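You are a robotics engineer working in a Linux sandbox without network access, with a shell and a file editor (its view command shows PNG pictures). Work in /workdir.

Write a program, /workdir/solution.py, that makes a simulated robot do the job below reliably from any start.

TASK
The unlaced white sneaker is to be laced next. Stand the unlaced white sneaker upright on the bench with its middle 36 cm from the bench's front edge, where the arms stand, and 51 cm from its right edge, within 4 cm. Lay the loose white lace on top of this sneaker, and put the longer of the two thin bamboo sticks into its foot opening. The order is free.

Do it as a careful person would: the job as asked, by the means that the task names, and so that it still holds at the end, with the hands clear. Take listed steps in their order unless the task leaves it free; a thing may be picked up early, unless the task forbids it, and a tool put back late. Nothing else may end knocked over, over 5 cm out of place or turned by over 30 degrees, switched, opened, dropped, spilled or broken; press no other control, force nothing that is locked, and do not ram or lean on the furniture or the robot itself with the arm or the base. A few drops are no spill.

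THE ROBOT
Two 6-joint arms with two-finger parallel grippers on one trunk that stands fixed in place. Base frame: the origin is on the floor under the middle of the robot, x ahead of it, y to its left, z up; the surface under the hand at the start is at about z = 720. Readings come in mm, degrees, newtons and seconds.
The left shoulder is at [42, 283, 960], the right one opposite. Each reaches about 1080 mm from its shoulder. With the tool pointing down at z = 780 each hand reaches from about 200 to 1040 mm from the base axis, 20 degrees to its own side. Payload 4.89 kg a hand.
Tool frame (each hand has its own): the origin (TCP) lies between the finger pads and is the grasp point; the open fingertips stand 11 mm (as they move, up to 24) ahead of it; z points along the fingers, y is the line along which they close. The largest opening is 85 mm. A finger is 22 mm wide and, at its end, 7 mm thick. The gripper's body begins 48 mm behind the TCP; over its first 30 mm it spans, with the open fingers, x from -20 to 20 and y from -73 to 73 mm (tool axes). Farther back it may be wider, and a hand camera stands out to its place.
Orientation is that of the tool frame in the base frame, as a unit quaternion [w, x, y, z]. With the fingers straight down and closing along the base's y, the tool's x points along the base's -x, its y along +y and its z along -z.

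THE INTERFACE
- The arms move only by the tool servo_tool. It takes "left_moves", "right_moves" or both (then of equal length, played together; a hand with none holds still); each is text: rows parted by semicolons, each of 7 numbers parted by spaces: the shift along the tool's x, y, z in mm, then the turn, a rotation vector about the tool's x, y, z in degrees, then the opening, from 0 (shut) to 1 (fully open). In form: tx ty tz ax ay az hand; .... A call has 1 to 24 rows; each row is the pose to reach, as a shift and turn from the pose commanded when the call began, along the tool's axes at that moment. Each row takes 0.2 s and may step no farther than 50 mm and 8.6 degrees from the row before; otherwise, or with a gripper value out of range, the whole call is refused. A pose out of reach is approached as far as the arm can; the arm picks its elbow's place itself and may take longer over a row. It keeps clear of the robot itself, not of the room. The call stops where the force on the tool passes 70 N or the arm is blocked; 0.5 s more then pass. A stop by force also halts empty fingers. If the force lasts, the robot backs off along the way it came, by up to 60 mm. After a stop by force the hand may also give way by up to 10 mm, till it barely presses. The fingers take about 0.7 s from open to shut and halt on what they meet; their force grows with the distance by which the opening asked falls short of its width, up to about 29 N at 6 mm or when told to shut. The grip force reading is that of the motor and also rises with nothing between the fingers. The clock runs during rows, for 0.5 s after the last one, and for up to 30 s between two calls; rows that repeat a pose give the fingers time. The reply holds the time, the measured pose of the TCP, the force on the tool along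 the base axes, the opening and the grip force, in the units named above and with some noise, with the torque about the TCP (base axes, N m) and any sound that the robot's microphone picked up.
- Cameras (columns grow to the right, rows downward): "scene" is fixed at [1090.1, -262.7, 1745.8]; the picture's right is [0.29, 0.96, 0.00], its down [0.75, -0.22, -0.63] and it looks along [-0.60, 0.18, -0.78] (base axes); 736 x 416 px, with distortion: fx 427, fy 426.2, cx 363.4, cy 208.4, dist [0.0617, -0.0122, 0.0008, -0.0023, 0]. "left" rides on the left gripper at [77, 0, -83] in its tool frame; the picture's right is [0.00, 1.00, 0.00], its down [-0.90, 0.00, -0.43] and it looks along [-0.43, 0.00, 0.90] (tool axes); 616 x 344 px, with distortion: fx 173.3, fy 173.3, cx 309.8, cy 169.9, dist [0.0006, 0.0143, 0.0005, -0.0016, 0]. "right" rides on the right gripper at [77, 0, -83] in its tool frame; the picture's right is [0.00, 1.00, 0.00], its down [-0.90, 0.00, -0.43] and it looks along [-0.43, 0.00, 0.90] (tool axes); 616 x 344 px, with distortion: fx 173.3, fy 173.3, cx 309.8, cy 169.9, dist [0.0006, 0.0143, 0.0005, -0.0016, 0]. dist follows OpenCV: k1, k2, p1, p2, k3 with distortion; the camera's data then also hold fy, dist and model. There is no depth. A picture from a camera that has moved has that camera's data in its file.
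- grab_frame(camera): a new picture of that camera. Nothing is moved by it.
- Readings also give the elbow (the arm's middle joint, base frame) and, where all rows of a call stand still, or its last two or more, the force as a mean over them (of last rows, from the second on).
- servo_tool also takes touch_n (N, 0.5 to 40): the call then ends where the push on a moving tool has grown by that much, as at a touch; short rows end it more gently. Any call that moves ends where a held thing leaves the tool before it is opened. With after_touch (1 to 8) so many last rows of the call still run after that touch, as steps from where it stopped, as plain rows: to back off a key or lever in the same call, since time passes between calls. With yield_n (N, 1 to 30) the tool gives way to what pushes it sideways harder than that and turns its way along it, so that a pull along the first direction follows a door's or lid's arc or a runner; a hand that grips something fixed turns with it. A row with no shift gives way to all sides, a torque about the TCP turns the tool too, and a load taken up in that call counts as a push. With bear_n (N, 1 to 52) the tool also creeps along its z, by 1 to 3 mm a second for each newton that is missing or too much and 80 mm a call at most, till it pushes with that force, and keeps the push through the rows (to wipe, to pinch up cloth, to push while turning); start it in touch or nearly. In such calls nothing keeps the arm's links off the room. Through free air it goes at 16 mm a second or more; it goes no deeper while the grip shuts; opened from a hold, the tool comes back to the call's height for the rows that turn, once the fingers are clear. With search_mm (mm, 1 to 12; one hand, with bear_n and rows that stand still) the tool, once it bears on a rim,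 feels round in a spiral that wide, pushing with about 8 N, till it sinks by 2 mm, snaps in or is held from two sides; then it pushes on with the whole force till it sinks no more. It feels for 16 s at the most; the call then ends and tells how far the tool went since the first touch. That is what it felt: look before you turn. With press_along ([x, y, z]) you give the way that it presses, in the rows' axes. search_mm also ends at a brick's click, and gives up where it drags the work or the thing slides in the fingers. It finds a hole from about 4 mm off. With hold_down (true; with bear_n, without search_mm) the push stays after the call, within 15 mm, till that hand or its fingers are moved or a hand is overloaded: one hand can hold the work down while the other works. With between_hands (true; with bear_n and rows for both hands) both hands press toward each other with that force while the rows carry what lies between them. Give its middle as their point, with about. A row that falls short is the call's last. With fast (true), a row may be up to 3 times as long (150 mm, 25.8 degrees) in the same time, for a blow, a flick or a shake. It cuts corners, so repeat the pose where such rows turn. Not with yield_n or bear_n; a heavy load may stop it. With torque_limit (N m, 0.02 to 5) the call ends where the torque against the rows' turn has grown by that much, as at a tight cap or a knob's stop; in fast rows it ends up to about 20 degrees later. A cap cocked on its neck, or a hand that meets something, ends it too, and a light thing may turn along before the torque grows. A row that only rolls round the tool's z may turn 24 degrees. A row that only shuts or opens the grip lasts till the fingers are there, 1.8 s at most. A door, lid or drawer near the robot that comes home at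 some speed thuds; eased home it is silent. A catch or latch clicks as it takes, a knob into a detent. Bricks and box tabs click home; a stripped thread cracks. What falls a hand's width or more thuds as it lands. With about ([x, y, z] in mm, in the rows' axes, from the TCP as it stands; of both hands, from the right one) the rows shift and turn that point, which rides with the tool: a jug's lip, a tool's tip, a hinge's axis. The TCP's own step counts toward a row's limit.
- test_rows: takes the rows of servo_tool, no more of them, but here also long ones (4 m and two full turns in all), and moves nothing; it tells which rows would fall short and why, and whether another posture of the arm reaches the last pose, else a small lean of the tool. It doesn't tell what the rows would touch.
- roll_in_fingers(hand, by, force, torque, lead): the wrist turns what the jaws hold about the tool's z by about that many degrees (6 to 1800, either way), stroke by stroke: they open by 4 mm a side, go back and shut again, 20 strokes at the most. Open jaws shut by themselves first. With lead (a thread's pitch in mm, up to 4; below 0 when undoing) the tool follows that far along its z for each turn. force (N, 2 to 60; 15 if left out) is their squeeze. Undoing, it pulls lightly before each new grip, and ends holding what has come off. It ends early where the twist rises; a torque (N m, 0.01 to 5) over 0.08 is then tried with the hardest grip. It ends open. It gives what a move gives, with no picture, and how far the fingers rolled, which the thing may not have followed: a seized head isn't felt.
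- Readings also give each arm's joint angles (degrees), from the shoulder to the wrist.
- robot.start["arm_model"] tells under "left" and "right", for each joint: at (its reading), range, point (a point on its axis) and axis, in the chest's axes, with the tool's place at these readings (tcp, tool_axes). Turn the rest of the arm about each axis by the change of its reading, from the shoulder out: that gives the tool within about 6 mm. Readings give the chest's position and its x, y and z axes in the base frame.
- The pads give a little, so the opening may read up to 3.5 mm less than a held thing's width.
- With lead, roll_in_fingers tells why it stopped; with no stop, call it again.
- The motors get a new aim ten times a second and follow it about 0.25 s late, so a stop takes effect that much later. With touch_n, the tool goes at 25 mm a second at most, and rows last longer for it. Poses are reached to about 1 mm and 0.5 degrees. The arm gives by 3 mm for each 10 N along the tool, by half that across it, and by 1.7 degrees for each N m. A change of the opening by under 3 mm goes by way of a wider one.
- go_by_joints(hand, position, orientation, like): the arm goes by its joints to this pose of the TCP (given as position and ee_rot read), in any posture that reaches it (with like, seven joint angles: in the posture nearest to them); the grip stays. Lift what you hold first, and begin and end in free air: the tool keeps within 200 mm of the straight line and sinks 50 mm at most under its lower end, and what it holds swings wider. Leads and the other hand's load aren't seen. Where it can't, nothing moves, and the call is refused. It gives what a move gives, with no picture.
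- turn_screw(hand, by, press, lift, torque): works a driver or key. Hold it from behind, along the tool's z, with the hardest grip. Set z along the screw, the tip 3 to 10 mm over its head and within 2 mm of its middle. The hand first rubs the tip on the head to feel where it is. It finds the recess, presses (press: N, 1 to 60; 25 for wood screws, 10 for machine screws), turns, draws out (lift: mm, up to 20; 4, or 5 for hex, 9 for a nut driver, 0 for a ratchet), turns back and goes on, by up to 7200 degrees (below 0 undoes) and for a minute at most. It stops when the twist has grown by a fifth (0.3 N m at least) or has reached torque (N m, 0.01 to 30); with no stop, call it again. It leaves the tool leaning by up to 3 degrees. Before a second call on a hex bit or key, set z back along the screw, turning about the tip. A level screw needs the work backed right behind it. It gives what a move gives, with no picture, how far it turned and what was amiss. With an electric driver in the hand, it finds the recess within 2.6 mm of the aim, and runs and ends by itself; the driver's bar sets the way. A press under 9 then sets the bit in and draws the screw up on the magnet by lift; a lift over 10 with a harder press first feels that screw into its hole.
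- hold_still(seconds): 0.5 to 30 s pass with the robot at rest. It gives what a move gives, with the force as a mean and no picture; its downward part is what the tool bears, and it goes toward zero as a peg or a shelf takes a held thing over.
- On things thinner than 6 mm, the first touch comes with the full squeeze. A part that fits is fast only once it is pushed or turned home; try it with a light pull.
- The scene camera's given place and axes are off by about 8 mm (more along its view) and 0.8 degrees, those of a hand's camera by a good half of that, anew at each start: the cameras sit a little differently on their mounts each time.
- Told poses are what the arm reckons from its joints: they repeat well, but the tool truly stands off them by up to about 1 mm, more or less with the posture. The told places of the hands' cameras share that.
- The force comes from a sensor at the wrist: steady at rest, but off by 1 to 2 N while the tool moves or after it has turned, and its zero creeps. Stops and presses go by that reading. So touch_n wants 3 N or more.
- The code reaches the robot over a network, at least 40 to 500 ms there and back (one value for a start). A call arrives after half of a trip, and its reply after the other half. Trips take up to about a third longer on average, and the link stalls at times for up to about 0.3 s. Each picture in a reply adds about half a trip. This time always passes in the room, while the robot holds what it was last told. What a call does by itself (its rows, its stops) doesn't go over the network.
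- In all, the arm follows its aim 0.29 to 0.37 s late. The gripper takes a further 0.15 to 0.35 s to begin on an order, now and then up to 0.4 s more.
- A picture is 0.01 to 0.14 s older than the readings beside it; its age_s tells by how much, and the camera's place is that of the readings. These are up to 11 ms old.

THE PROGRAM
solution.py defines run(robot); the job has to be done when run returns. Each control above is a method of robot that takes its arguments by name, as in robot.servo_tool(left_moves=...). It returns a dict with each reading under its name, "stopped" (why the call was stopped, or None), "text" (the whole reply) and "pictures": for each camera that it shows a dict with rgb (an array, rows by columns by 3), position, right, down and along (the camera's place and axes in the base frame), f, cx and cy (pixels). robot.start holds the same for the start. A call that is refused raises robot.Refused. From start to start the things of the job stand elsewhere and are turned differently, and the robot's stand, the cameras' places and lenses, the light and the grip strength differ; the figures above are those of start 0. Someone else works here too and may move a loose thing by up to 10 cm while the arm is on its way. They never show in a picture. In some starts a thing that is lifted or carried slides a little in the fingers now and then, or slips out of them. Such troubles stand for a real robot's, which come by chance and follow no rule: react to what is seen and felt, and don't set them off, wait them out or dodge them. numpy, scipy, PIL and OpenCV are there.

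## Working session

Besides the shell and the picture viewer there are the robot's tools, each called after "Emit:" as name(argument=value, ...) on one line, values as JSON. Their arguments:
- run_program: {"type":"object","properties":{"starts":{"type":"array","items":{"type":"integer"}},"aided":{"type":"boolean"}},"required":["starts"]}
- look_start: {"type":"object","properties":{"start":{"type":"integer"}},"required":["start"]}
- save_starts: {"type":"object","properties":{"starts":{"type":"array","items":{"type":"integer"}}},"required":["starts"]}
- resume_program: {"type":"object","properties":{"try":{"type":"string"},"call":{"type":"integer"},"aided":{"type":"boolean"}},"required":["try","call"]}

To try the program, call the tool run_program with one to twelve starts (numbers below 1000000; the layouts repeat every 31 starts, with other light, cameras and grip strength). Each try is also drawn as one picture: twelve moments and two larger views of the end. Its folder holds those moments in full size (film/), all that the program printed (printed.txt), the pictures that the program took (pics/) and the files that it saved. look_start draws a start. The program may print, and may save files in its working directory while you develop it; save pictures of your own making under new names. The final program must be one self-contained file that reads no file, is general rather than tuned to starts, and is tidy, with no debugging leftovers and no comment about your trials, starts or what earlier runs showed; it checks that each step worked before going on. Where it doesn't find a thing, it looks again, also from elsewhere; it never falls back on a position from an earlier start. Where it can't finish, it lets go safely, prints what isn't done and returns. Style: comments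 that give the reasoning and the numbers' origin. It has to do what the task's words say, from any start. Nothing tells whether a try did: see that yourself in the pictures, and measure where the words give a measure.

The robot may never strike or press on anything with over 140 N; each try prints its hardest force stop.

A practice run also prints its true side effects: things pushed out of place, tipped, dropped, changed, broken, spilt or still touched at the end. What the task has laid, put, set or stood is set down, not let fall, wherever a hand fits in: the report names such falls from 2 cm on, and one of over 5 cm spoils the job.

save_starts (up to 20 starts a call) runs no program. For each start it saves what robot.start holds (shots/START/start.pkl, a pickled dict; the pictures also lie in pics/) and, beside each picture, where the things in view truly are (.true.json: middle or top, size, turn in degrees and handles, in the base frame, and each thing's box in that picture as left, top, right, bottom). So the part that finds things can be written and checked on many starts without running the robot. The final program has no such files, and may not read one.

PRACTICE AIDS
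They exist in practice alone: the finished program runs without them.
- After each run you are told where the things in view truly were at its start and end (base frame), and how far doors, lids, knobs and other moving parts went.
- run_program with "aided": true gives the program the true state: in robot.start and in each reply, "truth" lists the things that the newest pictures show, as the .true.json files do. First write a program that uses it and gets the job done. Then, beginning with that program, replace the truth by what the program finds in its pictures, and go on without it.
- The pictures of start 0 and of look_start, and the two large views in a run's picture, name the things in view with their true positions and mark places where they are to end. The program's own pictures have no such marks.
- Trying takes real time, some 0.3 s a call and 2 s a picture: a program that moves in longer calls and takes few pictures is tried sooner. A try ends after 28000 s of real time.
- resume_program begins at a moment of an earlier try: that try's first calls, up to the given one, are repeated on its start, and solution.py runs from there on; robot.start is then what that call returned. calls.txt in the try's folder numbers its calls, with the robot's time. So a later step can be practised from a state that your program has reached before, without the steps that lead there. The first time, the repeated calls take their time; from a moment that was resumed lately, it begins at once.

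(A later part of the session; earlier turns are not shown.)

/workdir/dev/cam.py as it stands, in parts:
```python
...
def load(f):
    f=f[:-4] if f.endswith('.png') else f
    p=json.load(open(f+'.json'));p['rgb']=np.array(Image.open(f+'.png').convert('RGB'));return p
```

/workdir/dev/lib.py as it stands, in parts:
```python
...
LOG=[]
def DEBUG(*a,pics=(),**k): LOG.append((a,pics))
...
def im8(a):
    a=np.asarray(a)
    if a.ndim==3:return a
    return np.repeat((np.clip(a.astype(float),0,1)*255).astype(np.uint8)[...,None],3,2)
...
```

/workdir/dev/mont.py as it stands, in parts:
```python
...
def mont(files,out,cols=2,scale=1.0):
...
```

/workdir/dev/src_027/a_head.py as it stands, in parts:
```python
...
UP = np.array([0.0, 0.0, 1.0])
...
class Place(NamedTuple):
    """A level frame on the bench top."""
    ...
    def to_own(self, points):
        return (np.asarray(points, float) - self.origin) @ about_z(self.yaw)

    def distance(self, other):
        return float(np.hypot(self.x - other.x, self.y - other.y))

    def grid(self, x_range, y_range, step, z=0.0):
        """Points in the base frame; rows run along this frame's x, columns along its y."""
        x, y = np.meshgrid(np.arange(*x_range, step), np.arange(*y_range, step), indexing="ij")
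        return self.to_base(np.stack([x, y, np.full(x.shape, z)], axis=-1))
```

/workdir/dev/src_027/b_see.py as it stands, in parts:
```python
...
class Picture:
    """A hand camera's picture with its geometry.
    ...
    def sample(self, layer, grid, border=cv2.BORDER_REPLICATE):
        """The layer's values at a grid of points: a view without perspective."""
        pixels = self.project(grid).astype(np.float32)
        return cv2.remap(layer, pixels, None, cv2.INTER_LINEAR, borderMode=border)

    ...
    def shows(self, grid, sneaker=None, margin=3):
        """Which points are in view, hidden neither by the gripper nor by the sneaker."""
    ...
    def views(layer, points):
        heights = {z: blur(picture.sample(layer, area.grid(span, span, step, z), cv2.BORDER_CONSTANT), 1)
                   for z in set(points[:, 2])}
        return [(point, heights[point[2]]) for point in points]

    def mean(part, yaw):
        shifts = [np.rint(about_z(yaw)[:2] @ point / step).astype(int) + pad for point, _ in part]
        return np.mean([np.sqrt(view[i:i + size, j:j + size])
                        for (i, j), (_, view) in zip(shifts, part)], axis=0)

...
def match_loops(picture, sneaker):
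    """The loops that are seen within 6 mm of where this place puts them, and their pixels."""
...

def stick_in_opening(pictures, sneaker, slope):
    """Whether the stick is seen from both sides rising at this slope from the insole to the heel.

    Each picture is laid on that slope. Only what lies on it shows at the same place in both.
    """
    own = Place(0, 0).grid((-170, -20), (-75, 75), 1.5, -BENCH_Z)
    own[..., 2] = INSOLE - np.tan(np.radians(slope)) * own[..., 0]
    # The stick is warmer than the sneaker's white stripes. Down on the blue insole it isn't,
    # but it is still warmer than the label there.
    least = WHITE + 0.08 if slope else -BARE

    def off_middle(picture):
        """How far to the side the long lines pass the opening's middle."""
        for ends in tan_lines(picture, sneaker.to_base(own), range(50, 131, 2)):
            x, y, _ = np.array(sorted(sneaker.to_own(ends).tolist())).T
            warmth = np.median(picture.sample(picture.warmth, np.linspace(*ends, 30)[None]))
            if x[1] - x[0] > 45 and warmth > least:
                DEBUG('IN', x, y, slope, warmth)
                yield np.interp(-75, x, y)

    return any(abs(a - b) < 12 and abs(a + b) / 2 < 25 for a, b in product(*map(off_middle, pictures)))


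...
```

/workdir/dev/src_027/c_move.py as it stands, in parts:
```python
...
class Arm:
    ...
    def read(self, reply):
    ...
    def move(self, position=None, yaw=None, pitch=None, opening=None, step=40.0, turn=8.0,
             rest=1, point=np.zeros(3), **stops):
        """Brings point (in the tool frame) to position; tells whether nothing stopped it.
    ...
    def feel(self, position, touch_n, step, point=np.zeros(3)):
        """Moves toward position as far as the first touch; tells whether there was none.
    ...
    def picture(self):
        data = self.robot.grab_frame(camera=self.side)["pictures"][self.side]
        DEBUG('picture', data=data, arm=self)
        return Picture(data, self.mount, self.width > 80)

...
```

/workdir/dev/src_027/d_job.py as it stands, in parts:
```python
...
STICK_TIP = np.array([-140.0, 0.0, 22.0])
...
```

```bash
cd /workdir && cat src/d_job.py
```

```text
# ---------------------------------------------------------------------------- the job

# Just behind its tongue the sneaker is 74 wide, so the fingers (85) fit round it, and they
# stay clear of the stick and the lace.
SNEAKER_GRIP, SNEAKER_WIDTH = np.array([-45.0, -1.0, 64.0]), 74.0
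# High enough to pass over the lace's coil (25), low enough to land on its sole if it slips.
SNEAKER_LIFT = 38.0
# The stick is held 140 from its tip, between the very fingertips, pointing away from the camera.
STICK_TIP = np.array([-140.0, 0.0, 22.0])
# With its tip on the insole under the tongue the stick rests on the heel's collar at about 32
# degrees. It goes in steeper, so that the fingers stay over the collar, and settles by 1 cm.
RESTING_SLOPE, STICK_SLOPE = 32.0, 40.0
OVER_OPENING, ON_INSOLE = np.array([-95.0, 0.0, 122.0]), np.array([-2.0, 0.0, INSOLE])
# How far the fingertips stand ahead of the TCP at each opening as they close. The last two
# steps add 1 to 2, as the strands need room under them when they are squeezed.
CLOSING_ARC = ((68, 17.4), (60, 19.2), (51, 20.6), (42, 21.8), (32, 23.2), (23, 24.8), (15, 26.0))
# On the middle of the tongue the loops keep the coil from sliding off.
LACE_REST, TONGUE_SLOPE = np.array([25.0, 0.0, 77.0]), 18.0
# From this far beside the sneaker's middle line, the camera sees it past what the hand holds.
BESIDE = 120.0
# Of the 40 that the task allows, this much may be used up; the rest is for errors in seeing.
GOAL_SLACK = 20.0
# Views (yaw, lean) of the sneaker from both sides, slanted so that the hand's shadow misses
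# it, and roughly where the wrist is for them, from the sneaker.
VIEW_PAIRS = (((35, 22), (-35, -22)), ((-25, 25), (25, -18)), ((60, 12), (0, -25)))
VIEWING_WRISTS = np.array([(-90.0, -60.0, 0.0), (190.0, -130.0, 0.0)])


class Job:
    def __init__(self, robot):
        self.arm, self.idle = Arm(robot, "right"), Arm(robot, "left")
        self.bench = self.goal = self.sneaker = None
        self.stick_in = self.lace_on = False
        self.failed_grips = []

    def not_done(self):
        placed = self.sneaker is not None and self.sneaker.distance(self.goal) < GOAL_SLACK
        return [text for done, text in ((placed, "the sneaker isn't at its place"),
                                        (self.stick_in, "the stick isn't in the foot opening"),
                                        (self.lace_on, "the lace isn't on the sneaker")) if not done]

    def do(self):
        self.idle.park()
        self.find_bench()
        self.find_sneaker()
        left_at, given_up, astray = {}, [], None
        # Three steps and a last look do the job; the other rounds are for what goes wrong.
        for _ in range(30):
            DEBUG('STATE', self.sneaker, self.not_done())
            steps = (self.put_stick_in, self.stick_in), (self.lay_lace, self.lace_on)
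            step = next((step for step, done in steps if not done and step not in given_up), None)
            # A thing that has gone astray may lie hidden against the sneaker, which could be
            # stood on it. So it is fetched before the sneaker is put right.
            if (step is None or step != astray) and (route := self.plan_route()):
                self.move_sneaker(*route)
            elif step is not None:
                try:
                    grip = step(left_at.get(step))
                    astray = None if self.put_back(grip) else step
                    left_at[step] = Place(*self.arm.position[:2])
                except Missing as reason:
                    print(reason)
                    given_up.append(step)
            elif self.withdraw():
                return
            self.inspect()
        raise Unfinished("Too many attempts failed.")

    def use_hand_for(self, *points):
        """Changes hands if the points are hard to reach for this one and easier for the other."""
        if self.arm.strain(points) > max(REACH_SLACK, self.idle.strain(points)):
            self.arm.park()
            self.arm, self.idle = self.idle, self.arm
            self.arm.travel(np.r_[points[0][:2], PARK_Z], 0.0)
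            if self.sneaker is not None and not self.arm.mount.any():
                self.sneaker = self.measure_sneaker(self.sneaker)[0] or self.sneaker

    # ------------------------------------------------------------------ looking

    def find_bench(self):
        """Looks down beside the right shoulder for the corner, then again from right over it."""
        for x, y in ((230, -640), (330, -800), (380, -480), (200, -950), (400, -250)):
            rough = find_bench_corner(self.arm.look_at(Place(x, y).origin, 450, lean=-5))
            if rough is not None:
                self.bench = find_bench_corner(self.arm.look_at(rough.to_base([150, -5, 0]), 450))
            DEBUG('BENCH', rough, self.bench)
            if self.bench is not None:
                self.goal = Place(*self.bench.to_base([FROM_FRONT, FROM_RIGHT, 0])[:2], self.bench.yaw)
                DEBUG('GOAL', self.goal)
                return
        raise Unfinished("The bench's front right corner wasn't found.")

    def search(self, seen=None):
        """Pictures, each with the area it shows: where a thing was last seen, then the whole bench."""
        areas = [Place(*self.bench.to_base([x, y, 0])[:2]) for x, y in (
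            (200, 620), (420, 700), (200, 350), (200, 900))]
        for yaw, lean in ((0, 5), (-50, -10), (50, 20)):
            if seen is not None:
                yield self.arm.look_at(seen.origin, 400, yaw, lean), seen
            for area in areas:
                yield self.arm.look_at(area.origin, 500, yaw, lean), area

    def measure_sneaker(self, rough, views=VIEW_PAIRS[0]):
        """Looks at a sneaker from two sides; gives its place (None if they disagree) and the pictures.

        The first time that a hand does this, and whenever its views differ a little, it also
        corrects its camera's pose by the sneaker.
        """
        arm = self.arm
        pictures = [arm.look_at(rough.to_base([-10, 0, 70]), 280, *view)
                    for view in sorted(views, key=lambda view: abs(view[0] - arm.yaw))]
        places = [track_sneaker(picture, rough) for picture in pictures]
        DEBUG('MEASURE', places)
        if None in places or places[0].distance(places[1]) > 20:
            return None, pictures
        if not arm.mount.any() or places[0].distance(places[1]) > 5:
            arm.mount = pictures[0].mount = pictures[1].mount = fit_mount(pictures, places)
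        return track_sneaker(pictures[1], places[1]), pictures

    def find_sneaker(self):
        """Finds the white sneaker whose tongue no lace crosses."""
        laced = []
        for picture, area in self.search():
            for rough in sneaker_candidates(picture, area, 400, 180, 0.35):
                if any(rough.distance(other) < 60 for other in laced):
                    continue
                self.use_hand_for(*rough.origin + VIEWING_WRISTS)
                place, pictures = self.measure_sneaker(rough)
                if place is None:
                    continue
                DEBUG('BARE', [crossings(view, place) for view in pictures])
                if max(crossings(view, place) for view in pictures) < LACED:
                    self.sneaker = place
                    return
                laced.append(place)
        raise Unfinished("The unlaced white sneaker wasn't found.")

    def sneaker_stayed(self, picture, slack=6.0):
        """Updates the sneaker's place from the picture; tells whether it is seen where it was."""
        before, now = self.sneaker, track_sneaker(picture, self.sneaker)
        self.sneaker = now or before
        DEBUG('TRACK', now)
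        return now is not None and now.distance(before) < slack and abs(wrap(now.yaw - before.yaw)) < 5

    def inspect(self):
        """Sees where the sneaker stands, and whether the stick is in it and the lace on it.

        What should be there but isn't seen is looked for again from other sides.
        """
        expected = np.array([self.stick_in, self.lace_on])
        seen, stands = np.zeros(2, bool), False
        # A stick that has been put in may slide on till it lies flat on the insole.
        slopes = (RESTING_SLOPE, 0.0) if self.stick_in else (RESTING_SLOPE,)
        for views in VIEW_PAIRS:
            self.use_hand_for(*self.sneaker.origin + VIEWING_WRISTS)
            place, pictures = self.measure_sneaker(self.sneaker, views)
            if place is None:
                self.sneaker_stayed(self.arm.look_at(self.sneaker.origin, 430))
                continue
            self.sneaker, stands = place, True
            seen |= [any(stick_in_opening(pictures, place, slope) for slope in slopes),
                     lace_on_top(pictures, self.bench, place)]
            if (seen >= expected).all():
                break
        self.stick_in, self.lace_on = seen
        if not stands:
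            self.sneaker = None
            raise Unfinished("The sneaker isn't seen standing upright any more.")

    def withdraw(self):
        """Takes the hand well clear; tells whether all is then still as it was inspected."""
        picture = self.arm.look_at(self.sneaker.origin, 420, lean=20)
        return (self.sneaker_stayed(picture, 10)
                and not (self.lace_on and lace_fell(picture, self.bench, self.sneaker))
                and not (self.stick_in and find_stick(picture, self.sneaker, 240, self.bench, self.sneaker) is not None))

    # ------------------------------------------------------------------ the sneaker

    def plan_route(self, keep_off=None):
        """Where to turn the sneaker and where to set it down, or None if it is best left standing.

        The toe is to point left: along the bench, either wrist can line the stick and the lace
        up with it. The sneaker goes as near to its place as there is room. If one of those two
        lies there, or keep_off is a grip that it must leave free, it goes the rest of the way later.
        """
        off = self.sneaker.distance(self.goal)
        may_stay = keep_off is None and (65 < self.sneaker.yaw < 115 or self.lace_on)
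        if may_stay and off < GOAL_SLACK:
            return None
        area = Place(*self.bench.to_base([220, FROM_RIGHT + 60, 0])[:2])
        picture = self.arm.look_at(area.origin, 540)
        self.sneaker_stayed(picture)
        room = free_room(picture, area, self.bench, self.sneaker)
        sole = SKIN[SKIN[:, 2] == 0]
        sole = np.vstack([sole, sole / 2])

        def cost(place):
            lack = max(0.0, 12 - room(place.to_base(sole)).min())
            if keep_off is not None:
                lack += max(0.0, 25 - keep_off.clearance(place))
            return place.distance(self.goal) + 0.2 * abs(place.yaw - 90) + 20 * lack

        shifts = (0, -7, 7, -14, 14, -30, 30, -50, 50, -80, 80, -120, 120, -170, 170)
        end = min((Place(self.goal.x + dx, self.goal.y + dy, yaw)
                   for dx in shifts for dy in shifts for yaw in (90, 75, 105)), key=cost)
        DEBUG('END', end, cost(end))
        if may_stay and off < end.distance(self.goal) + 5:
            return None
        # Turning sweeps a circle of 138; with little turning to do, the direct way will serve.
        spots = area.grid((-150, 150), (-300, 300), 15.0).reshape(-1, 3)
        detour = sum(np.linalg.norm(spots - place.origin, axis=1) ** 2 for place in (self.sneaker, end))
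        needed = 165 if abs(wrap(end.yaw - self.sneaker.yaw)) > 30 or off > 130 else 0
        spot = spots[np.argmin(np.sqrt(detour) + 10 * np.maximum(needed - room(spots), 0))]
        DEBUG('SPOT', spot, room(spot))
        return spot, end

    def move_sneaker(self, spot, end):
        self.use_hand_for(self.sneaker.to_base(SNEAKER_GRIP), spot, end.to_base(SNEAKER_GRIP))
        arm = self.arm
        for _ in range(4):
            grip = self.sneaker.to_base(SNEAKER_GRIP)
            # The camera goes on the toe's side, away from the stick, if the wrist allows.
            backward = wrap(self.sneaker.yaw - 180)
            allowed = backward < 90 and all(arm.reaches(np.r_[point[:2], grip[2]], backward)
                                            for point in (grip, spot))
            offset = -180.0 if allowed else 0.0
            arm.travel(grip + 130 * UP, wrap(self.sneaker.yaw + offset))
            if self.sneaker_stayed(arm.picture()):
                break
        else:
            return
        grip = self.sneaker.to_base(SNEAKER_GRIP)
        arm.move(grip + 75 * UP, wrap(self.sneaker.yaw + offset), step=25, rest=2)
        if not arm.feel(grip, 6, step=5):
            return
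        # Asking for 8 less than its width gives the full squeeze. The sneaker narrows upward, so
        # fingers told to shut would drag it along by its collar if it slid down in them.
        arm.shut(width=SNEAKER_WIDTH - 8)
        middle = (self.sneaker.origin - grip) @ arm.axes
        for position, yaw, step in ((self.sneaker.origin, None, 8), (spot, None, 20),
                                    (spot, end.yaw + offset, 20), (end.origin, None, 20)):
            if (abs(arm.width - SNEAKER_WIDTH) > 5
                    or not arm.move(position + SNEAKER_LIFT * UP, yaw, step=step, point=middle)):
                break
        self.sneaker = Place(*(arm.position + arm.axes @ middle)[:2], wrap(arm.yaw - offset))
        if arm.holds:
            arm.feel(np.r_[arm.position[:2], grip[2] - 1], 16, step=3)
        arm.move(opening=1.0, rest=3)

    # ------------------------------------------------------------------ fetching

    def make_room(self, grip):
        self.move_sneaker(*self.plan_route(grip))
        self.inspect()

    def search_and_uncover(self, last_seen):
        """The search, and then once more with the sneaker moved off the place where it stands."""
        yield from self.search(last_seen)
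        covered = self.sneaker
        self.make_room(Grip(covered.origin + FINGERTIP * UP, covered.yaw, 0.0, WIDEST))
        yield from self.search(covered)

    def hover_over(self, name, last_seen, find, grips_for):
        """Finds the stick or the lace and lines the hand up over it; gives the grip as seen from there.

        What is found from afar is looked at from right above before the hand comes down.
        """
        for picture, area in self.search_and_uncover(last_seen):
            points, grip = find(picture, area, 380, self.bench, self.sneaker), None
            for _ in range(0 if points is None else 6):
                area = Place(*points.mean(axis=0)[:2])
                if grip is None:
                    self.use_hand_for(area.origin, self.sneaker.origin)
                    picture = self.arm.look_at(area.origin, 350, np.clip(self.arm.yaw, -50, 50))
                else:
                    self.arm.travel(np.r_[grip.hover[:2], TRAVEL_Z], grip.yaw, grip.pitch)
                    self.arm.move(grip.hover, step=25)
                    picture = self.arm.picture()
                points = find(picture, area, 200, self.bench, self.sneaker)
                if points is None:
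                    break
                before, grip = grip, self.best_grip(grips_for(points), grip)
                if grip.clearance(self.sneaker) < 3:
                    self.make_room(grip)
                    grip = None
                elif before is not None and np.linalg.norm(grip.hover - before.hover) < 25:
                    self.arm.move(grip.hover, grip.yaw, grip.pitch, grip.width / WIDEST, rest=2)
                    return grip
        raise Missing(f"The {name} wasn't found.")

    def best_grip(self, choices, chosen=None):
        """The best of (cost, grip) that the hand reaches with 10 to spare.

        A lack of room counts against a grip, and so does having failed with it. A small bonus
        keeps the hand from swinging round to a grip that is just as good as the chosen one.
        """
        def alike(grip, other):
            return np.linalg.norm(grip.position - other.position) < 20 and abs(grip.yaw - other.yaw) < 25

        def rating(choice):
            cost, grip = choice
            return (cost - min(grip.clearance(self.sneaker), 8)
                    + 5 * sum(alike(grip, failed) for failed in self.failed_grips)
                    - 2 * (chosen is not None and alike(grip, chosen)))

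        for _, grip in sorted(choices, key=rating):
            if self.arm.reaches(grip.position - 10 * UP, grip.yaw, grip.pitch):
                DEBUG('GRIP', _, grip.clearance(self.sneaker), *grip[:3])
                return grip
        raise Missing("A thing lies out of reach.")

    def carry_to_sneaker(self, offset):
        """Brings what is held beside the sneaker and makes sure of the sneaker's place from there."""
        arm = self.arm
        if not arm.rise(step=14):
            return False
        for _ in range(3):
            yaw = wrap(self.sneaker.yaw + offset)
            camera = self.sneaker.to_base([0, BESIDE, 290]) - 15 * heading(yaw)
            if not arm.holds or not arm.move(camera - tool_axes(yaw) @ CAMERA, yaw, 0.0, step=25, rest=2):
                return False
            if self.sneaker_stayed(arm.picture()):
                return arm.holds
        return False

    def put_back(self, grip):
        """If the hand still holds a thing, lays it back where it was taken from and tells so."""
        arm = self.arm
        if not arm.holds:
            return False
        if np.linalg.norm(arm.position - grip.position) > 10:
            arm.rise()
            arm.move(np.r_[grip.position[:2], TRAVEL_Z], grip.yaw, grip.pitch, step=25)
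            arm.feel(grip.position, 6, step=10)
        arm.move(opening=grip.width / WIDEST, rest=3)
        return True

    # ------------------------------------------------------------------ the stick

    @staticmethod
    def stick_grips(ends):
        """(cost, grip) for either end; the camera is better on the robot's side, off the clutter."""
        for tip, other in (ends, ends[::-1]):
            yaw = angle_of(tip - other)
            position = ends.mean(axis=0) + STICK_LENGTH / 2 * heading(yaw) - tool_axes(yaw) @ STICK_TIP
            yield -heading(yaw)[0], Grip(position, yaw, 0.0, 21.0)

    def pinch_stick(self, grip):
        """The stick is only 4 thick, so the fingertips feel for the bench and shut right there."""
        arm = self.arm
        return (arm.feel(grip.position + 8 * UP, 6, step=15)
                and not arm.feel(grip.position - 6 * UP, 4, step=1.5)
                and arm.shut() and arm.width < 7)

    def put_stick_in(self, last_seen):
        """One attempt; gives the grip that was tried."""
        grip = self.hover_over("longer stick", last_seen, find_stick, self.stick_grips)
        arm = self.arm
        if not self.pinch_stick(grip):
            self.failed_grips.append(grip)
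        elif self.carry_to_sneaker(0):
            # It is tilted beside the sneaker, so that its tip can't catch the tongue.
            beside, over, inside = self.sneaker.to_base([OVER_OPENING + (0, BESIDE, 0), OVER_OPENING, ON_INSOLE])
            if (arm.move(beside, self.sneaker.yaw, STICK_SLOPE, step=25, turn=6, point=STICK_TIP)
                    and arm.move(over, step=25, rest=2, point=STICK_TIP) and arm.holds):
                arm.feel(inside, 4, step=6, point=STICK_TIP)
                # The collar is 80 high at its lowest; a tip 25 under that is inside.
                if self.sneaker.to_own(arm.position + arm.axes @ STICK_TIP)[2] < 55:
                    arm.move(opening=0.3, rest=3)
                    arm.move(arm.position - 50 * arm.axes[:, 2], step=12)
                    self.stick_in = True
                else:
                    arm.move(over, step=12, point=STICK_TIP)
        return grip

    # ------------------------------------------------------------------ the lace

    @staticmethod
    def lace_grips(points):
        """(cost, grip) all round; the open fingers best gather the coil across its narrow way.

        Close to the robot the arm gets down to the bench only with the hand leaning.
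        """
        for yaw in np.arange(-170.0, 171.0, 10.0):
            frame = Place(*points.mean(axis=0)[:2], yaw)
            along, across, _ = frame.to_own(points).T
            sides = np.percentile(across[np.argsort(abs(along))[:len(along) // 3]], [1, 99])
            # Loose ends are better on the camera's side, where the toe will bear them.
            cost = across.std() + 0.1 * (along.max() + along.min()) + max(np.ptp(sides) - 68, 0)
            for pitch in (0.0, 15.0, -15.0, 30.0, -30.0):
                # A leaning fingertip (22 wide) stands on its corner.
                axes = tool_axes(yaw, pitch)
                position = frame.to_base([0, sides.mean(), 11 * abs(axes[2, 0])]) - FINGERTIP * axes[:, 2]
                yield cost + 0.08 * abs(pitch), Grip(position, yaw, pitch, WIDEST)

    def gather_lace(self, grip):
        """Sweeps the whole coil together; a turn left hanging would pull it off the sneaker.

        The hand follows the fingertips' arc step by step, so that they just brush the bench. If
        they push with more than 5 N, as on a strand, it eases off; the arm gives 1 mm for 4 N.
        """
        arm = self.arm
        if not arm.feel(grip.position, 8, step=15):
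            return False
        free, eased = arm.push, 0.0
        for width, ahead in CLOSING_ARC:
            arm.move(grip.position + (FINGERTIP - ahead - eased) * arm.axes[:, 2], opening=width / WIDEST)
            eased += max(arm.push - free - 5, 0) / 4
        return arm.shut(arm.position + UP)

    def lay_lace(self, last_seen):
        """One attempt; gives the grip that was tried."""
        grip = self.hover_over("white lace", last_seen, find_lace, self.lace_grips)
        arm = self.arm
        if not self.gather_lace(grip):
            self.failed_grips.append(grip)
        elif self.carry_to_sneaker(-180):
            rest, tips = self.sneaker.to_base(LACE_REST), FINGERTIP * UP
            if (arm.move(rest + 95 * UP, wrap(self.sneaker.yaw - 180), -TONGUE_SLOPE, step=20, rest=3, point=tips)
                    and arm.move(rest + 30 * UP, step=10, point=tips) and arm.holds):
                arm.feel(rest - 6 * UP, 3, step=2.2, point=tips)
                # Opened in steps, the bunched coil spreads without springing off.
                position = arm.position + 2 * UP
                for opening in (0.25, 0.4, 0.6, 1.0):
                    arm.move(position, opening=opening)
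                arm.rise(step=10)
                self.lace_on = True
        return grip

    def let_go(self):
        """Sets down whatever is still held, right where it is, and takes the hand clear."""
        arm = self.arm
        if arm.holds:
            arm.move(np.r_[arm.position[:2], BENCH_Z + FINGERTIP], step=10, touch_n=6)
            arm.move(opening=min(1.0, arm.width / WIDEST + 0.3), rest=3)
        arm.rise(TRAVEL_Z + 100)


def run(robot):
    job = Job(robot)
    try:
        job.do()
    except (Unfinished, robot.Refused) as reason:
        print(reason)
        job.let_go()
    if job.not_done():
        print(f"Not finished: {'; '.join(job.not_done())}.")
    else:
        print("Done: the sneaker stands at its place, with the stick in it and the lace on top.")
```

```bash
cd /workdir && cat dev/lib.py; cat dev/x_rel.py; cat src/z_debug.py; cat dev/build.py; grep -n -A2 -E "^(PRE|REL)" runs/028_start127/log.txt | cut -c1-200 | head -40; ls runs/028_start127
```

```text
import sys,time;sys.path.insert(0,'/workdir/dev')
import numpy as np
LOG=[]
def DEBUG(*a,pics=(),**k): LOG.append((a,pics))
exec(open('/workdir/src/a_head.py').read()+open('/workdir/src/b_see.py').read())
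from mont import mont;from data import *
np.set_printoptions(precision=1,suppress=True,linewidth=200,legacy='1.25')
def im8(a):
    a=np.asarray(a)
    if a.ndim==3:return a
    return np.repeat((np.clip(a.astype(float),0,1)*255).astype(np.uint8)[...,None],3,2)
def TP(t): return Place(*t['centre'][:2],t['yaw'])
def dif(a,b): return None if a is None else np.array([a[0]-b[0],a[1]-b[1],wrap(a[2]-b[2])])
def _before(robot):
    f=Arm.feel
    def feel(self,position,touch_n,step,point=np.zeros(3)):
        if point.any(): DEBUG('PRE');self.picture()
        r=f(self,position,touch_n,step,point)
        if point.any(): DEBUG('REL');self.picture()
        return r
    Arm.feel=feel


import pickle as _pk, re as _re, traceback as _tb
np.set_printoptions(precision=1,suppress=True,linewidth=250,legacy='1.25')
_L=[];_P=[]
def DEBUG(*a,pics=(),reply=None,arm=None,data=None):
    if reply is not None:
        s='  %s t%.1f %s y%.0f p%.0f w%.1f F%s %s'%(arm.side[0],reply['clock'],arm.position,arm.yaw,arm.pitch,arm.width,np.array(reply.get(arm.side+'_mean force',reply[arm.side+'_ft_force'])),(reply.get('stopped') or '')[:110])
    elif data is not None:
        _P.append((data,arm.mount.copy(),arm.width>80));s='  PIC %d'%(len(_P)-1)
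    else: s=_re.sub(r'(\d\.\d\d\d)\d+',r'\1',' '.join(map(str,a))).replace('\n',' ').replace('array','')
    _L.append(s)
_run=run
def run(robot):
    try:
        if '_before' in globals(): _before(robot)
        _run(robot)
    finally:
        open('log.txt','w').write('\n'.join(_L)+'\n');_pk.dump(_P,open('views.pkl','wb'))
        print('rounds',sum(l.startswith('STATE') for l in _L))
import sys,re
s=''.join(open('/workdir/src/'+f).read() for f in('a_head.py','b_see.py','c_move.py','d_job.py'))
if sys.argv[1]=='final':
    s=''.join(l for l in s.splitlines(True) if not l.lstrip().startswith('DEBUG('))
else:
    s+=open('/workdir/src/z_debug.py').read()
    for f in sys.argv[2:]: s+=open(f).read()
compile(s,'solution.py','exec');open('/workdir/solution.py','w').write(s);print(len(s.splitlines()),'lines')
89:PRE
90-  PIC 13
91-  r t107.8 [ 478.2 -272.4  862.4] y90 p40 w3.6 F[ 0.4 -0.2  0.3] 
--
93:REL
94-  PIC 14
95-  r t111.5 [ 478.7 -264.3  853.6] y90 p40 w26.0 F[-0.5  0.3 -0.1] 
--
143:PRE
144-  PIC 21
145-  r t174.3 [ 478.4 -136.8  820.1] y-90 p-18 w6.0 F[-0.2  0.6  0.7] stopped in row 17 (right hand): the force on the tool changed by as much as was asked; the commanded pose now 
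--
148:REL
149-  PIC 22
150-  r t178.7 [ 477.2 -136.6  820.7] y-90 p-18 w20.4 F[-0.1 -0.1 -0.7] 
calls.txt
film
film.png
log.txt
pics
printed.txt
solution.py
views.pkl
```

```bash
cd /workdir && cat dev/mont.py; cat > /tmp/t.py <<'E'
exec(open('/workdir/dev/lib.py').read())
import pickle,re
ims=[]
for s in (127,129,138):
    d=f'runs/028_start{s}';V=pickle.load(open(d+'/views.pkl','rb'));L=open(d+'/log.txt').read().split('\n')
    for i,l in enumerate(L):
        if l in('PRE','REL'):
            k=int(L[i+1].split()[1]);print(s,l,k,L[i-1][:70]);ims.append(V[k][0]['rgb'][:, 120:500])
mont(ims[:12],4)
E
python3 /tmp/t.py
```

```text
import sys,glob,numpy as np
from PIL import Image,ImageDraw
def mont(files,out,cols=2,scale=1.0):
    ims=[(Image.open(f).convert('RGB') if isinstance(f,str) else Image.fromarray(f)) for f in files]
    w=int(max(i.width for i in ims)*scale);h=int(max(i.height for i in ims)*scale)
    rows=(len(ims)+cols-1)//cols
    M=Image.new('RGB',(w*cols,h*rows))
    for k,i in enumerate(ims):
        i=i.resize((int(i.width*scale),int(i.height*scale)),Image.LANCZOS)
        if isinstance(files[k],str): ImageDraw.Draw(i).text((3,3),'/'.join(files[k].split('/')[-3::2]),fill=(255,255,0))
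        M.paste(i,((k%cols)*w,(k//cols)*h))
    M.save(out)
if __name__=='__main__':
    mont(sys.argv[4:],sys.argv[1],int(sys.argv[2]),float(sys.argv[3]))
127 PRE 13   r t101.7 [ 478.2 -356.9  948.4] y90 p40 w3.6 F[-0.9 -1.7  0.7] 
127 REL 14   r t109.5 [ 478.6 -264.2  853.6] y90 p40 w3.6 F[-0.1  0.3 -0.3] 
127 PRE 21   r t169.9 [ 477.7 -136.2  850.5] y-90 p-18 w6.0 F[3.5 0.  1.5] 
127 REL 22   r t177.0 [ 478.  -136.5  819.3] y-90 p-18 w6.0 F[0.4 0.5 0.9] stoppe
129 PRE 13   r t98.3 [ 492.1 -313.1  947.8] y90 p40 w3.6 F[-0.1 -0.4 -0.2] 
129 REL 14   r t105.4 [ 491.3 -219.6  852.7] y90 p40 w3.6 F[-0.3 -0.1 -0.3] 
129 PRE 21   r t158.1 [491.  -92.6 850.2] y-90 p-18 w8.4 F[-0.4  1.4 -1.7] 
129 REL 22   r t163.3 [492.  -92.1 821.3] y-90 p-18 w8.4 F[0.2 0.3 0.8] stopped i
138 PRE 13   r t104.0 [ 535.2 -303.4  948. ] y90 p40 w3.6 F[-1.4  0.8  0.8] 
138 REL 14   r t111.7 [ 535.1 -209.6  853.8] y90 p40 w3.6 F[ 0.5 -0.5  0.5] 
138 PRE 21   r t172.6 [536.4 -82.6 849.7] y-90 p-18 w9.6 F[ 5.5 -1.9  0. ] 
138 REL 22   r t178.4 [536.7 -82.  819.5] y-90 p-18 w9.6 F[0.3 0.3 1.3] stopped iTraceback (most recent call last):
    format = EXTENSION[ext]
             ~~~~~~~~~^^^^^
KeyError: ''

The above exception was the direct cause of the following exception:

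Traceback (most recent call last):
  File "/tmp/t.py", line 9, in <module>
    mont(ims[:12],4)
    ~~~~^^^^^^^^^^^^
  File "/workdir/dev/mont.py", line 12, in mont
    M.save(out)
    ~~~~~~^^^^^
ValueError: unknown file extension: 
```

```bash
cd /workdir && sed -i "s/mont(ims\[:12\],4)/mont(ims[:12],'\/tmp\/a.png',4,1.2)/" /tmp/t.py && python3 /tmp/t.py >/dev/null && echo ok
```

```text
ok
```

View /tmp/a.png

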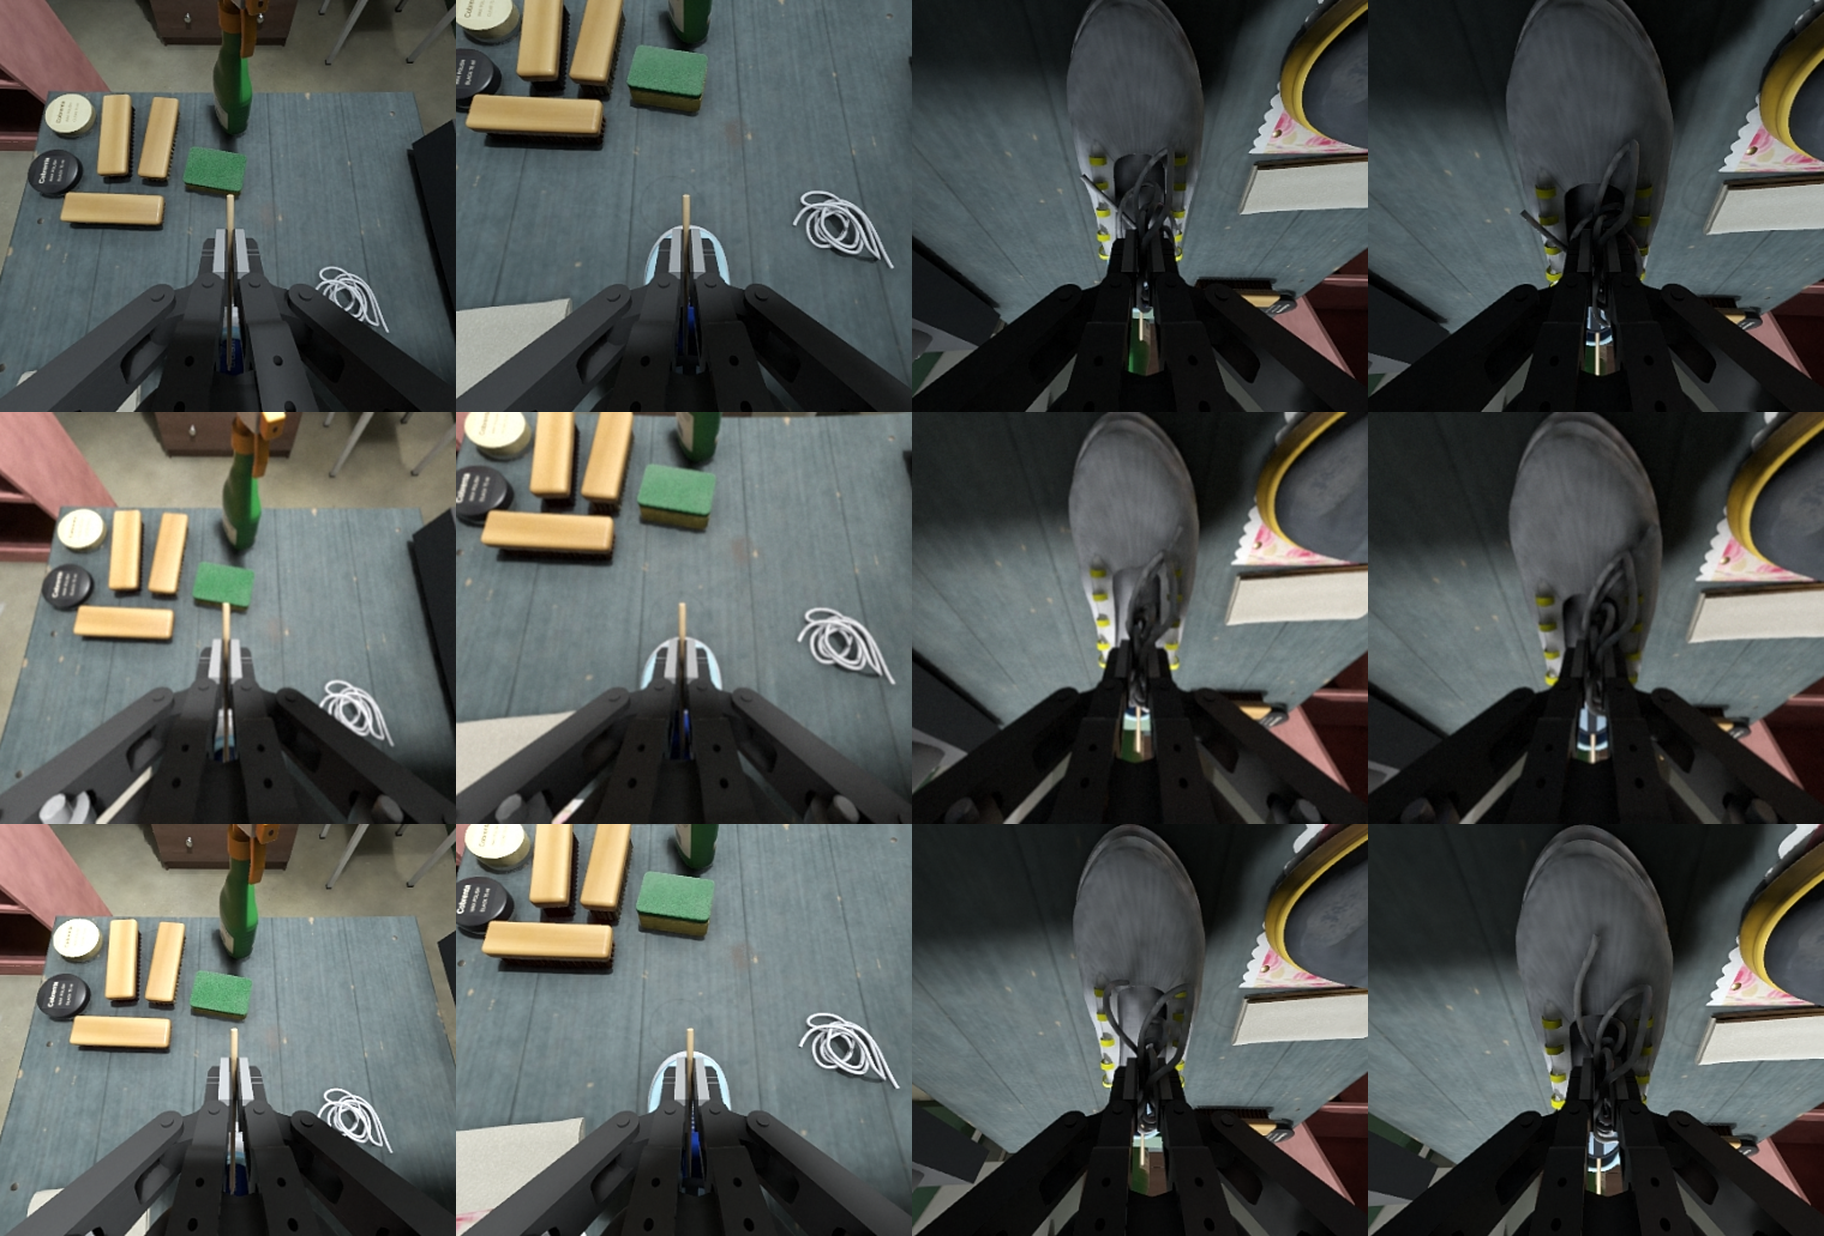

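```bash
cd /workdir && cat > /tmp/t.py <<'E'
exec(open('/workdir/dev/lib.py').read())
import pickle,re
ims=[]
np.set_printoptions(precision=2)
for s in (127,129,138):
    d=f'runs/028_start{s}';V=pickle.load(open(d+'/views.pkl','rb'));L=open(d+'/log.txt').read().split('\n')
    i=L.index('REL');k=int(L[i+1].split()[1])
    tr=[l for l in L[:i] if l.startswith('TRACK')][-1];P=eval(tr[6:].replace('np.float64',''))
    p=Picture(*V[k])
    g=P.grid((-160,-60),(-60,60.1),1.0,98.0)
    rgb=p.sample(p.data['rgb'],g);w=p.sample(p.warmth,g);r=p.sample(p.red,g)
    blue=r-w
    ims+= [cv2.resize(x,None,fx=3,fy=3,interpolation=0) for x in (rgb,im8(-w*2+0.3),im8((r-3)/2.6))]
    print(s,P)
    for x in (10,35,40,45,50,55): print(x-160,'w',w[x,20:101:4],'\n     r',r[x,20:101:4])
mont(ims,'/tmp/a.png',3,1.0)
E
python3 /tmp/t.py
```

```text
127 Place(x=477.695, y=-168.923, yaw=90.152)
-150 w [ 0.    0.   -0.01 -0.01  0.01  0.    0.01  0.01  0.01  0.01  0.    0.01  0.01  0.02  0.02  0.02  0.02  0.02  0.01  0.02  0.03] 
     r [4.61 4.67 4.67 4.59 4.69 4.66 4.66 4.66 4.69 4.69 4.67 4.72 4.66 4.71 4.73 4.73 4.76 4.69 4.73 4.67 4.67]
-125 w [ 0.   -0.01  0.01  0.02  0.01  0.02  0.03  0.02  0.01  0.02  0.49  0.18 -0.    0.01  0.    0.02  0.01  0.03  0.02  0.02  0.04] 
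     r [4.5  4.68 4.64 4.63 4.65 4.61 4.61 4.58 4.56 4.56 5.14 4.67 4.54 4.56 4.56 4.62 4.68 4.64 4.68 4.6  4.7 ]
-120 w [0.01 0.01 0.01 0.01 0.   0.01 0.02 0.01 0.11 0.12 0.51 0.13 0.11 0.07 0.02 0.02 0.01 0.03 0.01 0.01 0.02] 
     r [4.5  4.64 4.64 4.65 4.58 4.59 4.57 4.48 5.13 5.27 5.05 5.21 5.28 5.13 4.61 4.61 4.68 4.62 4.66 4.64 4.67]
-115 w [ 0.01  0.    0.    0.01  0.01  0.01  0.09 -0.02  0.09  0.12  0.51  0.15  0.11 -0.03 -0.04  0.02  0.01  0.02  0.    0.01  0.02] 
     r [4.45 4.58 4.59 4.58 4.59 4.56 5.09 5.09 5.09 5.07 4.79 4.54 5.09 5.23 5.24 4.99 4.62 4.59 4.61 4.63 4.63]
-110 w [ 0.    0.01 -0.    0.01  0.01  0.09  0.08  0.11  0.11  0.12  0.49  0.14  0.11  0.09  0.07 -0.04 -0.01 -0.    0.   -0.01  0.02] 
     r [4.45 4.61 4.56 4.54 4.53 5.12 4.2  4.12 5.11 5.09 4.68 4.41 5.1  4.43 4.15 5.12 4.92 4.54 4.57 4.53 4.6 ]
-105 w [-0.    0.   -0.01  0.01  0.04 -0.05  0.1   0.1   0.11  0.12  0.47  0.13  0.1   0.11  0.09 -0.05 -0.07  0.01  0.01  0.03  0.02] 
     r [4.43 4.59 4.5  4.52 4.71 5.12 4.37 4.32 5.11 5.08 4.37 4.3  5.09 4.87 4.37 4.61 5.16 4.52 4.59 4.61 4.59]
129 Place(x=491.216, y=-124.063, yaw=90.353)
-150 w [-0.01  0.01  0.01 -0.    0.   -0.    0.01  0.01  0.02  0.03  0.12  0.03  0.01  0.01  0.02  0.02  0.01  0.02  0.02  0.01  0.01] 
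     r [4.86 4.95 4.87 4.93 4.93 4.89 4.94 4.94 4.93 4.93 5.05 4.96 4.95 4.95 4.94 4.95 4.96 4.99 4.99 4.93 4.94]
-125 w [-0.02  0.    0.   -0.02  0.01  0.02  0.01  0.02  0.03  0.11  0.46  0.1   0.01  0.01  0.    0.01  0.03  0.02  0.02  0.03  0.03] 
     r [4.82 4.93 4.78 4.85 4.88 4.88 4.89 4.84 4.82 4.86 5.37 4.89 4.91 4.86 4.84 4.85 4.88 4.88 4.94 4.88 4.94]
-120 w [-0.01  0.01  0.01  0.01  0.   -0.    0.    0.04  0.09  0.11  0.47  0.11  0.08  0.03  0.    0.01  0.01  0.01  0.01  0.03  0.02] 
     r [4.84 4.9  4.73 4.88 4.88 4.86 4.85 4.89 5.15 5.25 5.18 5.34 5.22 4.91 4.78 4.82 4.87 4.89 4.94 4.9  4.95]
-115 w [-0.01  0.    0.    0.01 -0.    0.01  0.08  0.04  0.1   0.12  0.5   0.11  0.09 -0.01  0.02  0.01  0.02  0.02  0.02  0.02  0.01] 
     r [4.85 4.84 4.7  4.83 4.82 4.81 5.31 5.32 5.31 5.03 4.91 5.15 5.3  5.41 5.36 4.86 4.89 4.87 4.94 4.87 4.91]
-110 w [-0.   -0.    0.    0.    0.01  0.04  0.09  0.1   0.1   0.12  0.49  0.12  0.1   0.07  0.01 -0.01  0.01  0.01 -0.    0.01  0.  ] 
     r [4.84 4.82 4.65 4.82 4.82 5.3  4.42 4.58 5.32 4.92 4.76 5.16 5.31 4.43 4.4  5.39 4.87 4.86 4.89 4.84 4.87]
-105 w [-0.    0.    0.    0.01  0.   -0.05  0.08  0.09  0.1   0.11  0.44  0.11  0.09  0.07  0.06 -0.05  0.02  0.01  0.    0.    0.  ] 
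     r [4.81 4.8  4.64 4.78 5.2  5.16 4.61 4.87 5.31 4.86 4.32 5.16 5.3  4.64 4.62 5.35 5.25 4.77 4.82 4.8  4.87]
138 Place(x=534.91, y=-114.294, yaw=89.987)
-150 w [ 0.01 -0.    0.    0.    0.01  0.    0.01  0.    0.01  0.02  0.01  0.01  0.02  0.01  0.    0.01  0.01  0.02  0.02  0.01  0.02] 
     r [4.98 4.87 4.98 4.93 4.93 4.93 4.96 4.93 4.95 4.96 4.93 4.96 4.99 4.94 4.88 4.96 4.95 4.99 4.93 4.98 4.96]
-125 w [0.   0.   0.01 0.01 0.01 0.01 0.01 0.02 0.01 0.01 0.4  0.26 0.02 0.01 0.   0.02 0.02 0.02 0.03 0.02 0.01] 
     r [4.92 4.78 4.92 4.92 4.94 4.88 4.86 4.85 4.81 4.83 5.26 5.15 4.87 4.86 4.84 4.94 4.92 4.97 4.92 4.96 4.93]
-120 w [-0.    0.01  0.01  0.01  0.01 -0.    0.01  0.06  0.08  0.07  0.38  0.17  0.02  0.05  0.02  0.01  0.01  0.01  0.02  0.01  0.01] 
     r [4.89 4.76 4.88 4.9  4.87 4.84 4.84 5.25 5.47 5.47 5.23 5.39 5.43 5.45 4.94 4.9  4.91 4.95 4.89 4.91 4.91]
-115 w [ 0.    0.    0.01  0.    0.    0.01  0.06 -0.07  0.04  0.1   0.43  0.29  0.09  0.02  0.02  0.01 -0.   -0.   -0.    0.   -0.01] 
     r [4.9  4.75 4.9  4.85 4.83 4.81 5.45 5.28 5.33 5.32 4.89 4.6  5.32 5.42 5.47 5.31 4.82 4.85 4.85 4.86 4.82]
-110 w [ 0.    0.    0.01 -0.01  0.    0.04 -0.07  0.08  0.09  0.1   0.43  0.31  0.09  0.09  0.03 -0.03 -0.    0.01  0.02  0.01  0.03] 
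     r [4.88 4.72 4.87 4.78 4.79 5.36 4.8  4.39 5.29 5.33 4.88 4.44 5.33 5.15 4.38 5.22 5.15 4.84 4.84 4.89 4.92]
-105 w [ 0.   -0.   -0.   -0.01  0.05 -0.08  0.04  0.09  0.09  0.1   0.38  0.24  0.1   0.09  0.08 -0.   -0.05 -0.01  0.02  0.03  0.03] 
     r [4.87 4.7  4.77 4.73 5.18 5.35 4.59 4.61 5.32 5.33 4.77 4.27 5.33 5.31 4.69 4.69 5.4  4.82 4.82 4.84 4.92]
```

```bash
cd /workdir && cat dev/ed.py && cat > /tmp/e.py <<'E'
import sys;sys.path.insert(0,'/workdir/dev')
def sub(f,a,b):
    p='/workdir/src/'+f;s=open(p).read();assert s.count(a)==1,(f,a,s.count(a));open(p,'w').write(s.replace(a,b))
sub('b_see.py','''def stick_in_opening(''','''def heel_under_fingers(picture, sneaker):
    """Whether the heel's collar (50 wide, 0.5 lighter than the bench) shows on both sides of them."""
    red = picture.sample(picture.red, sneaker.grid((-108, -94), (-46, 47), 1.0, 98.0))
    sides = red[:, 46:], red[:, 46::-1]
    DEBUG('HEEL', [np.median(side[:, 18:32].max(axis=1) - side[:, 38:].mean(axis=1)) for side in sides])
    return all(np.median(side[:, 18:32].max(axis=1) - side[:, 38:].mean(axis=1)) > 0.25 for side in sides)


def loops_under_fingers(picture, sneaker):
    """Whether loops of both rows show at their places, past the lace that the fingers hold."""
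    loops, _ = match_loops(picture, sneaker)
    DEBUG('UNDER', (loops[:, 1] < 0).sum(), (loops[:, 1] > 0).sum())
    return min((loops[:, 1] < 0).sum(), (loops[:, 1] > 0).sum()) >= 2


def stick_in_opening(''')
sub('c_move.py','''< 0.8:
                break''','''< min(2.0, step / 2):
                break''')
sub('d_job.py','''        self.bench = self.goal = self.sneaker = None
''','''        self.bench = self.goal = self.sneaker = self.doubted = None
''')
sub('d_job.py','''    def put_back(self, grip):''','''    def still_there(self, shows):
        """A last look before letting go, in case the sneaker has been moved meanwhile.

        The hand or its shadow may hide it, so a place that was doubted and found again is trusted.
        """
        if shows(self.arm.picture(), self.sneaker):
            return True
        before, self.doubted = self.doubted, self.sneaker
        return before is not None and before.distance(self.sneaker) < 6

    def put_back(self, grip):''')
sub('d_job.py','''                if self.sneaker.to_own(arm.position + arm.axes @ STICK_TIP)[2] < 55:
''','''                tip = self.sneaker.to_own(arm.position + arm.axes @ STICK_TIP)
                if tip[2] < 55 and self.still_there(heel_under_fingers):
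''')
sub('d_job.py','''                    and arm.move(rest + 30 * UP, step=10, point=tips) and arm.holds):
                arm.feel(rest - 6 * UP, 3, step=2.2, point=tips)
''','''                    and arm.move(rest + 30 * UP, step=10, rest=2, point=tips)
                    and arm.holds and self.still_there(loops_under_fingers)):
                arm.feel(rest - 6 * UP, 3, step=2.2, point=tips)
''')
E
python3 /tmp/e.py; cat > /tmp/t.py <<'E'
exec(open('/workdir/dev/lib.py').read())
import pickle,re
for s in (127,129,138):
    d=f'runs/028_start{s}';V=pickle.load(open(d+'/views.pkl','rb'));L=open(d+'/log.txt').read().split('\n')
    idx=[i for i,l in enumerate(L) if l in('PRE','REL')]
    for i,f in((idx[1],heel_under_fingers),(idx[2],loops_under_fingers),(idx[3],loops_under_fingers)):
        k=int(L[i+1].split()[1])
        tr=[l for l in L[:i] if l.startswith('TRACK')][-1];P=eval(tr[6:].replace('np.float64',''))
        p=Picture(*V[k]);print(s,f.__name__,f(p,P),LOG[-1][0], 'shifted pass:',[(dx,dy) for dx in range(-100,101,10) for dy in range(-100,101,10) if 15<np.hypot(dx,dy)<=100 and f(p,Place(P.x+dx,P.y+dy,P.yaw))] if f is loops_under_fingers else '')
E
python3 /tmp/t.py
```

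```text
def sub(s,a,b):
    assert s.count(a)==1,(s.count(a),a);return s.replace(a,b)
def cut(s,a,b,new):
    i=s.index(a);j=s.index(b,i);return s[:i]+new+s[j:]
127 heel_under_fingers True ('HEEL', [0.57370186, 0.6097176]) shifted pass: 
127 loops_under_fingers True ('UNDER', 5, 5) shifted pass: [(0, -30), (0, -20), (0, 20), (0, 30), (60, 50)]
127 loops_under_fingers True ('UNDER', 4, 4) shifted pass: [(-20, -60), (-20, -50), (-20, -40), (-20, -30), (-10, -20), (0, -40), (0, -30), (0, 20), (0, 30), (0, 50), (30, -50), (40, -90), (40, -80), (40, 70), (50, 60), (50, 70)]
129 heel_under_fingers True ('HEEL', [0.52933, 0.5691099]) shifted pass: 
129 loops_under_fingers True ('UNDER', 5, 5) shifted pass: [(0, -30), (0, -20), (0, 20), (0, 30), (0, 50)]
129 loops_under_fingers True ('UNDER', 4, 4) shifted pass: [(0, -30), (0, 20), (0, 30), (0, 50), (10, 70), (60, -60)]
138 heel_under_fingers True ('HEEL', [0.49372268, 0.54967976]) shifted pass: 
138 loops_under_fingers True ('UNDER', 3, 5) shifted pass: [(0, -40), (0, -30), (0, -20), (0, 20), (50, 20), (50, 60)]
138 loops_under_fingers True ('UNDER', 4, 4) shifted pass: [(0, -30), (0, 20), (0, 30)]
```

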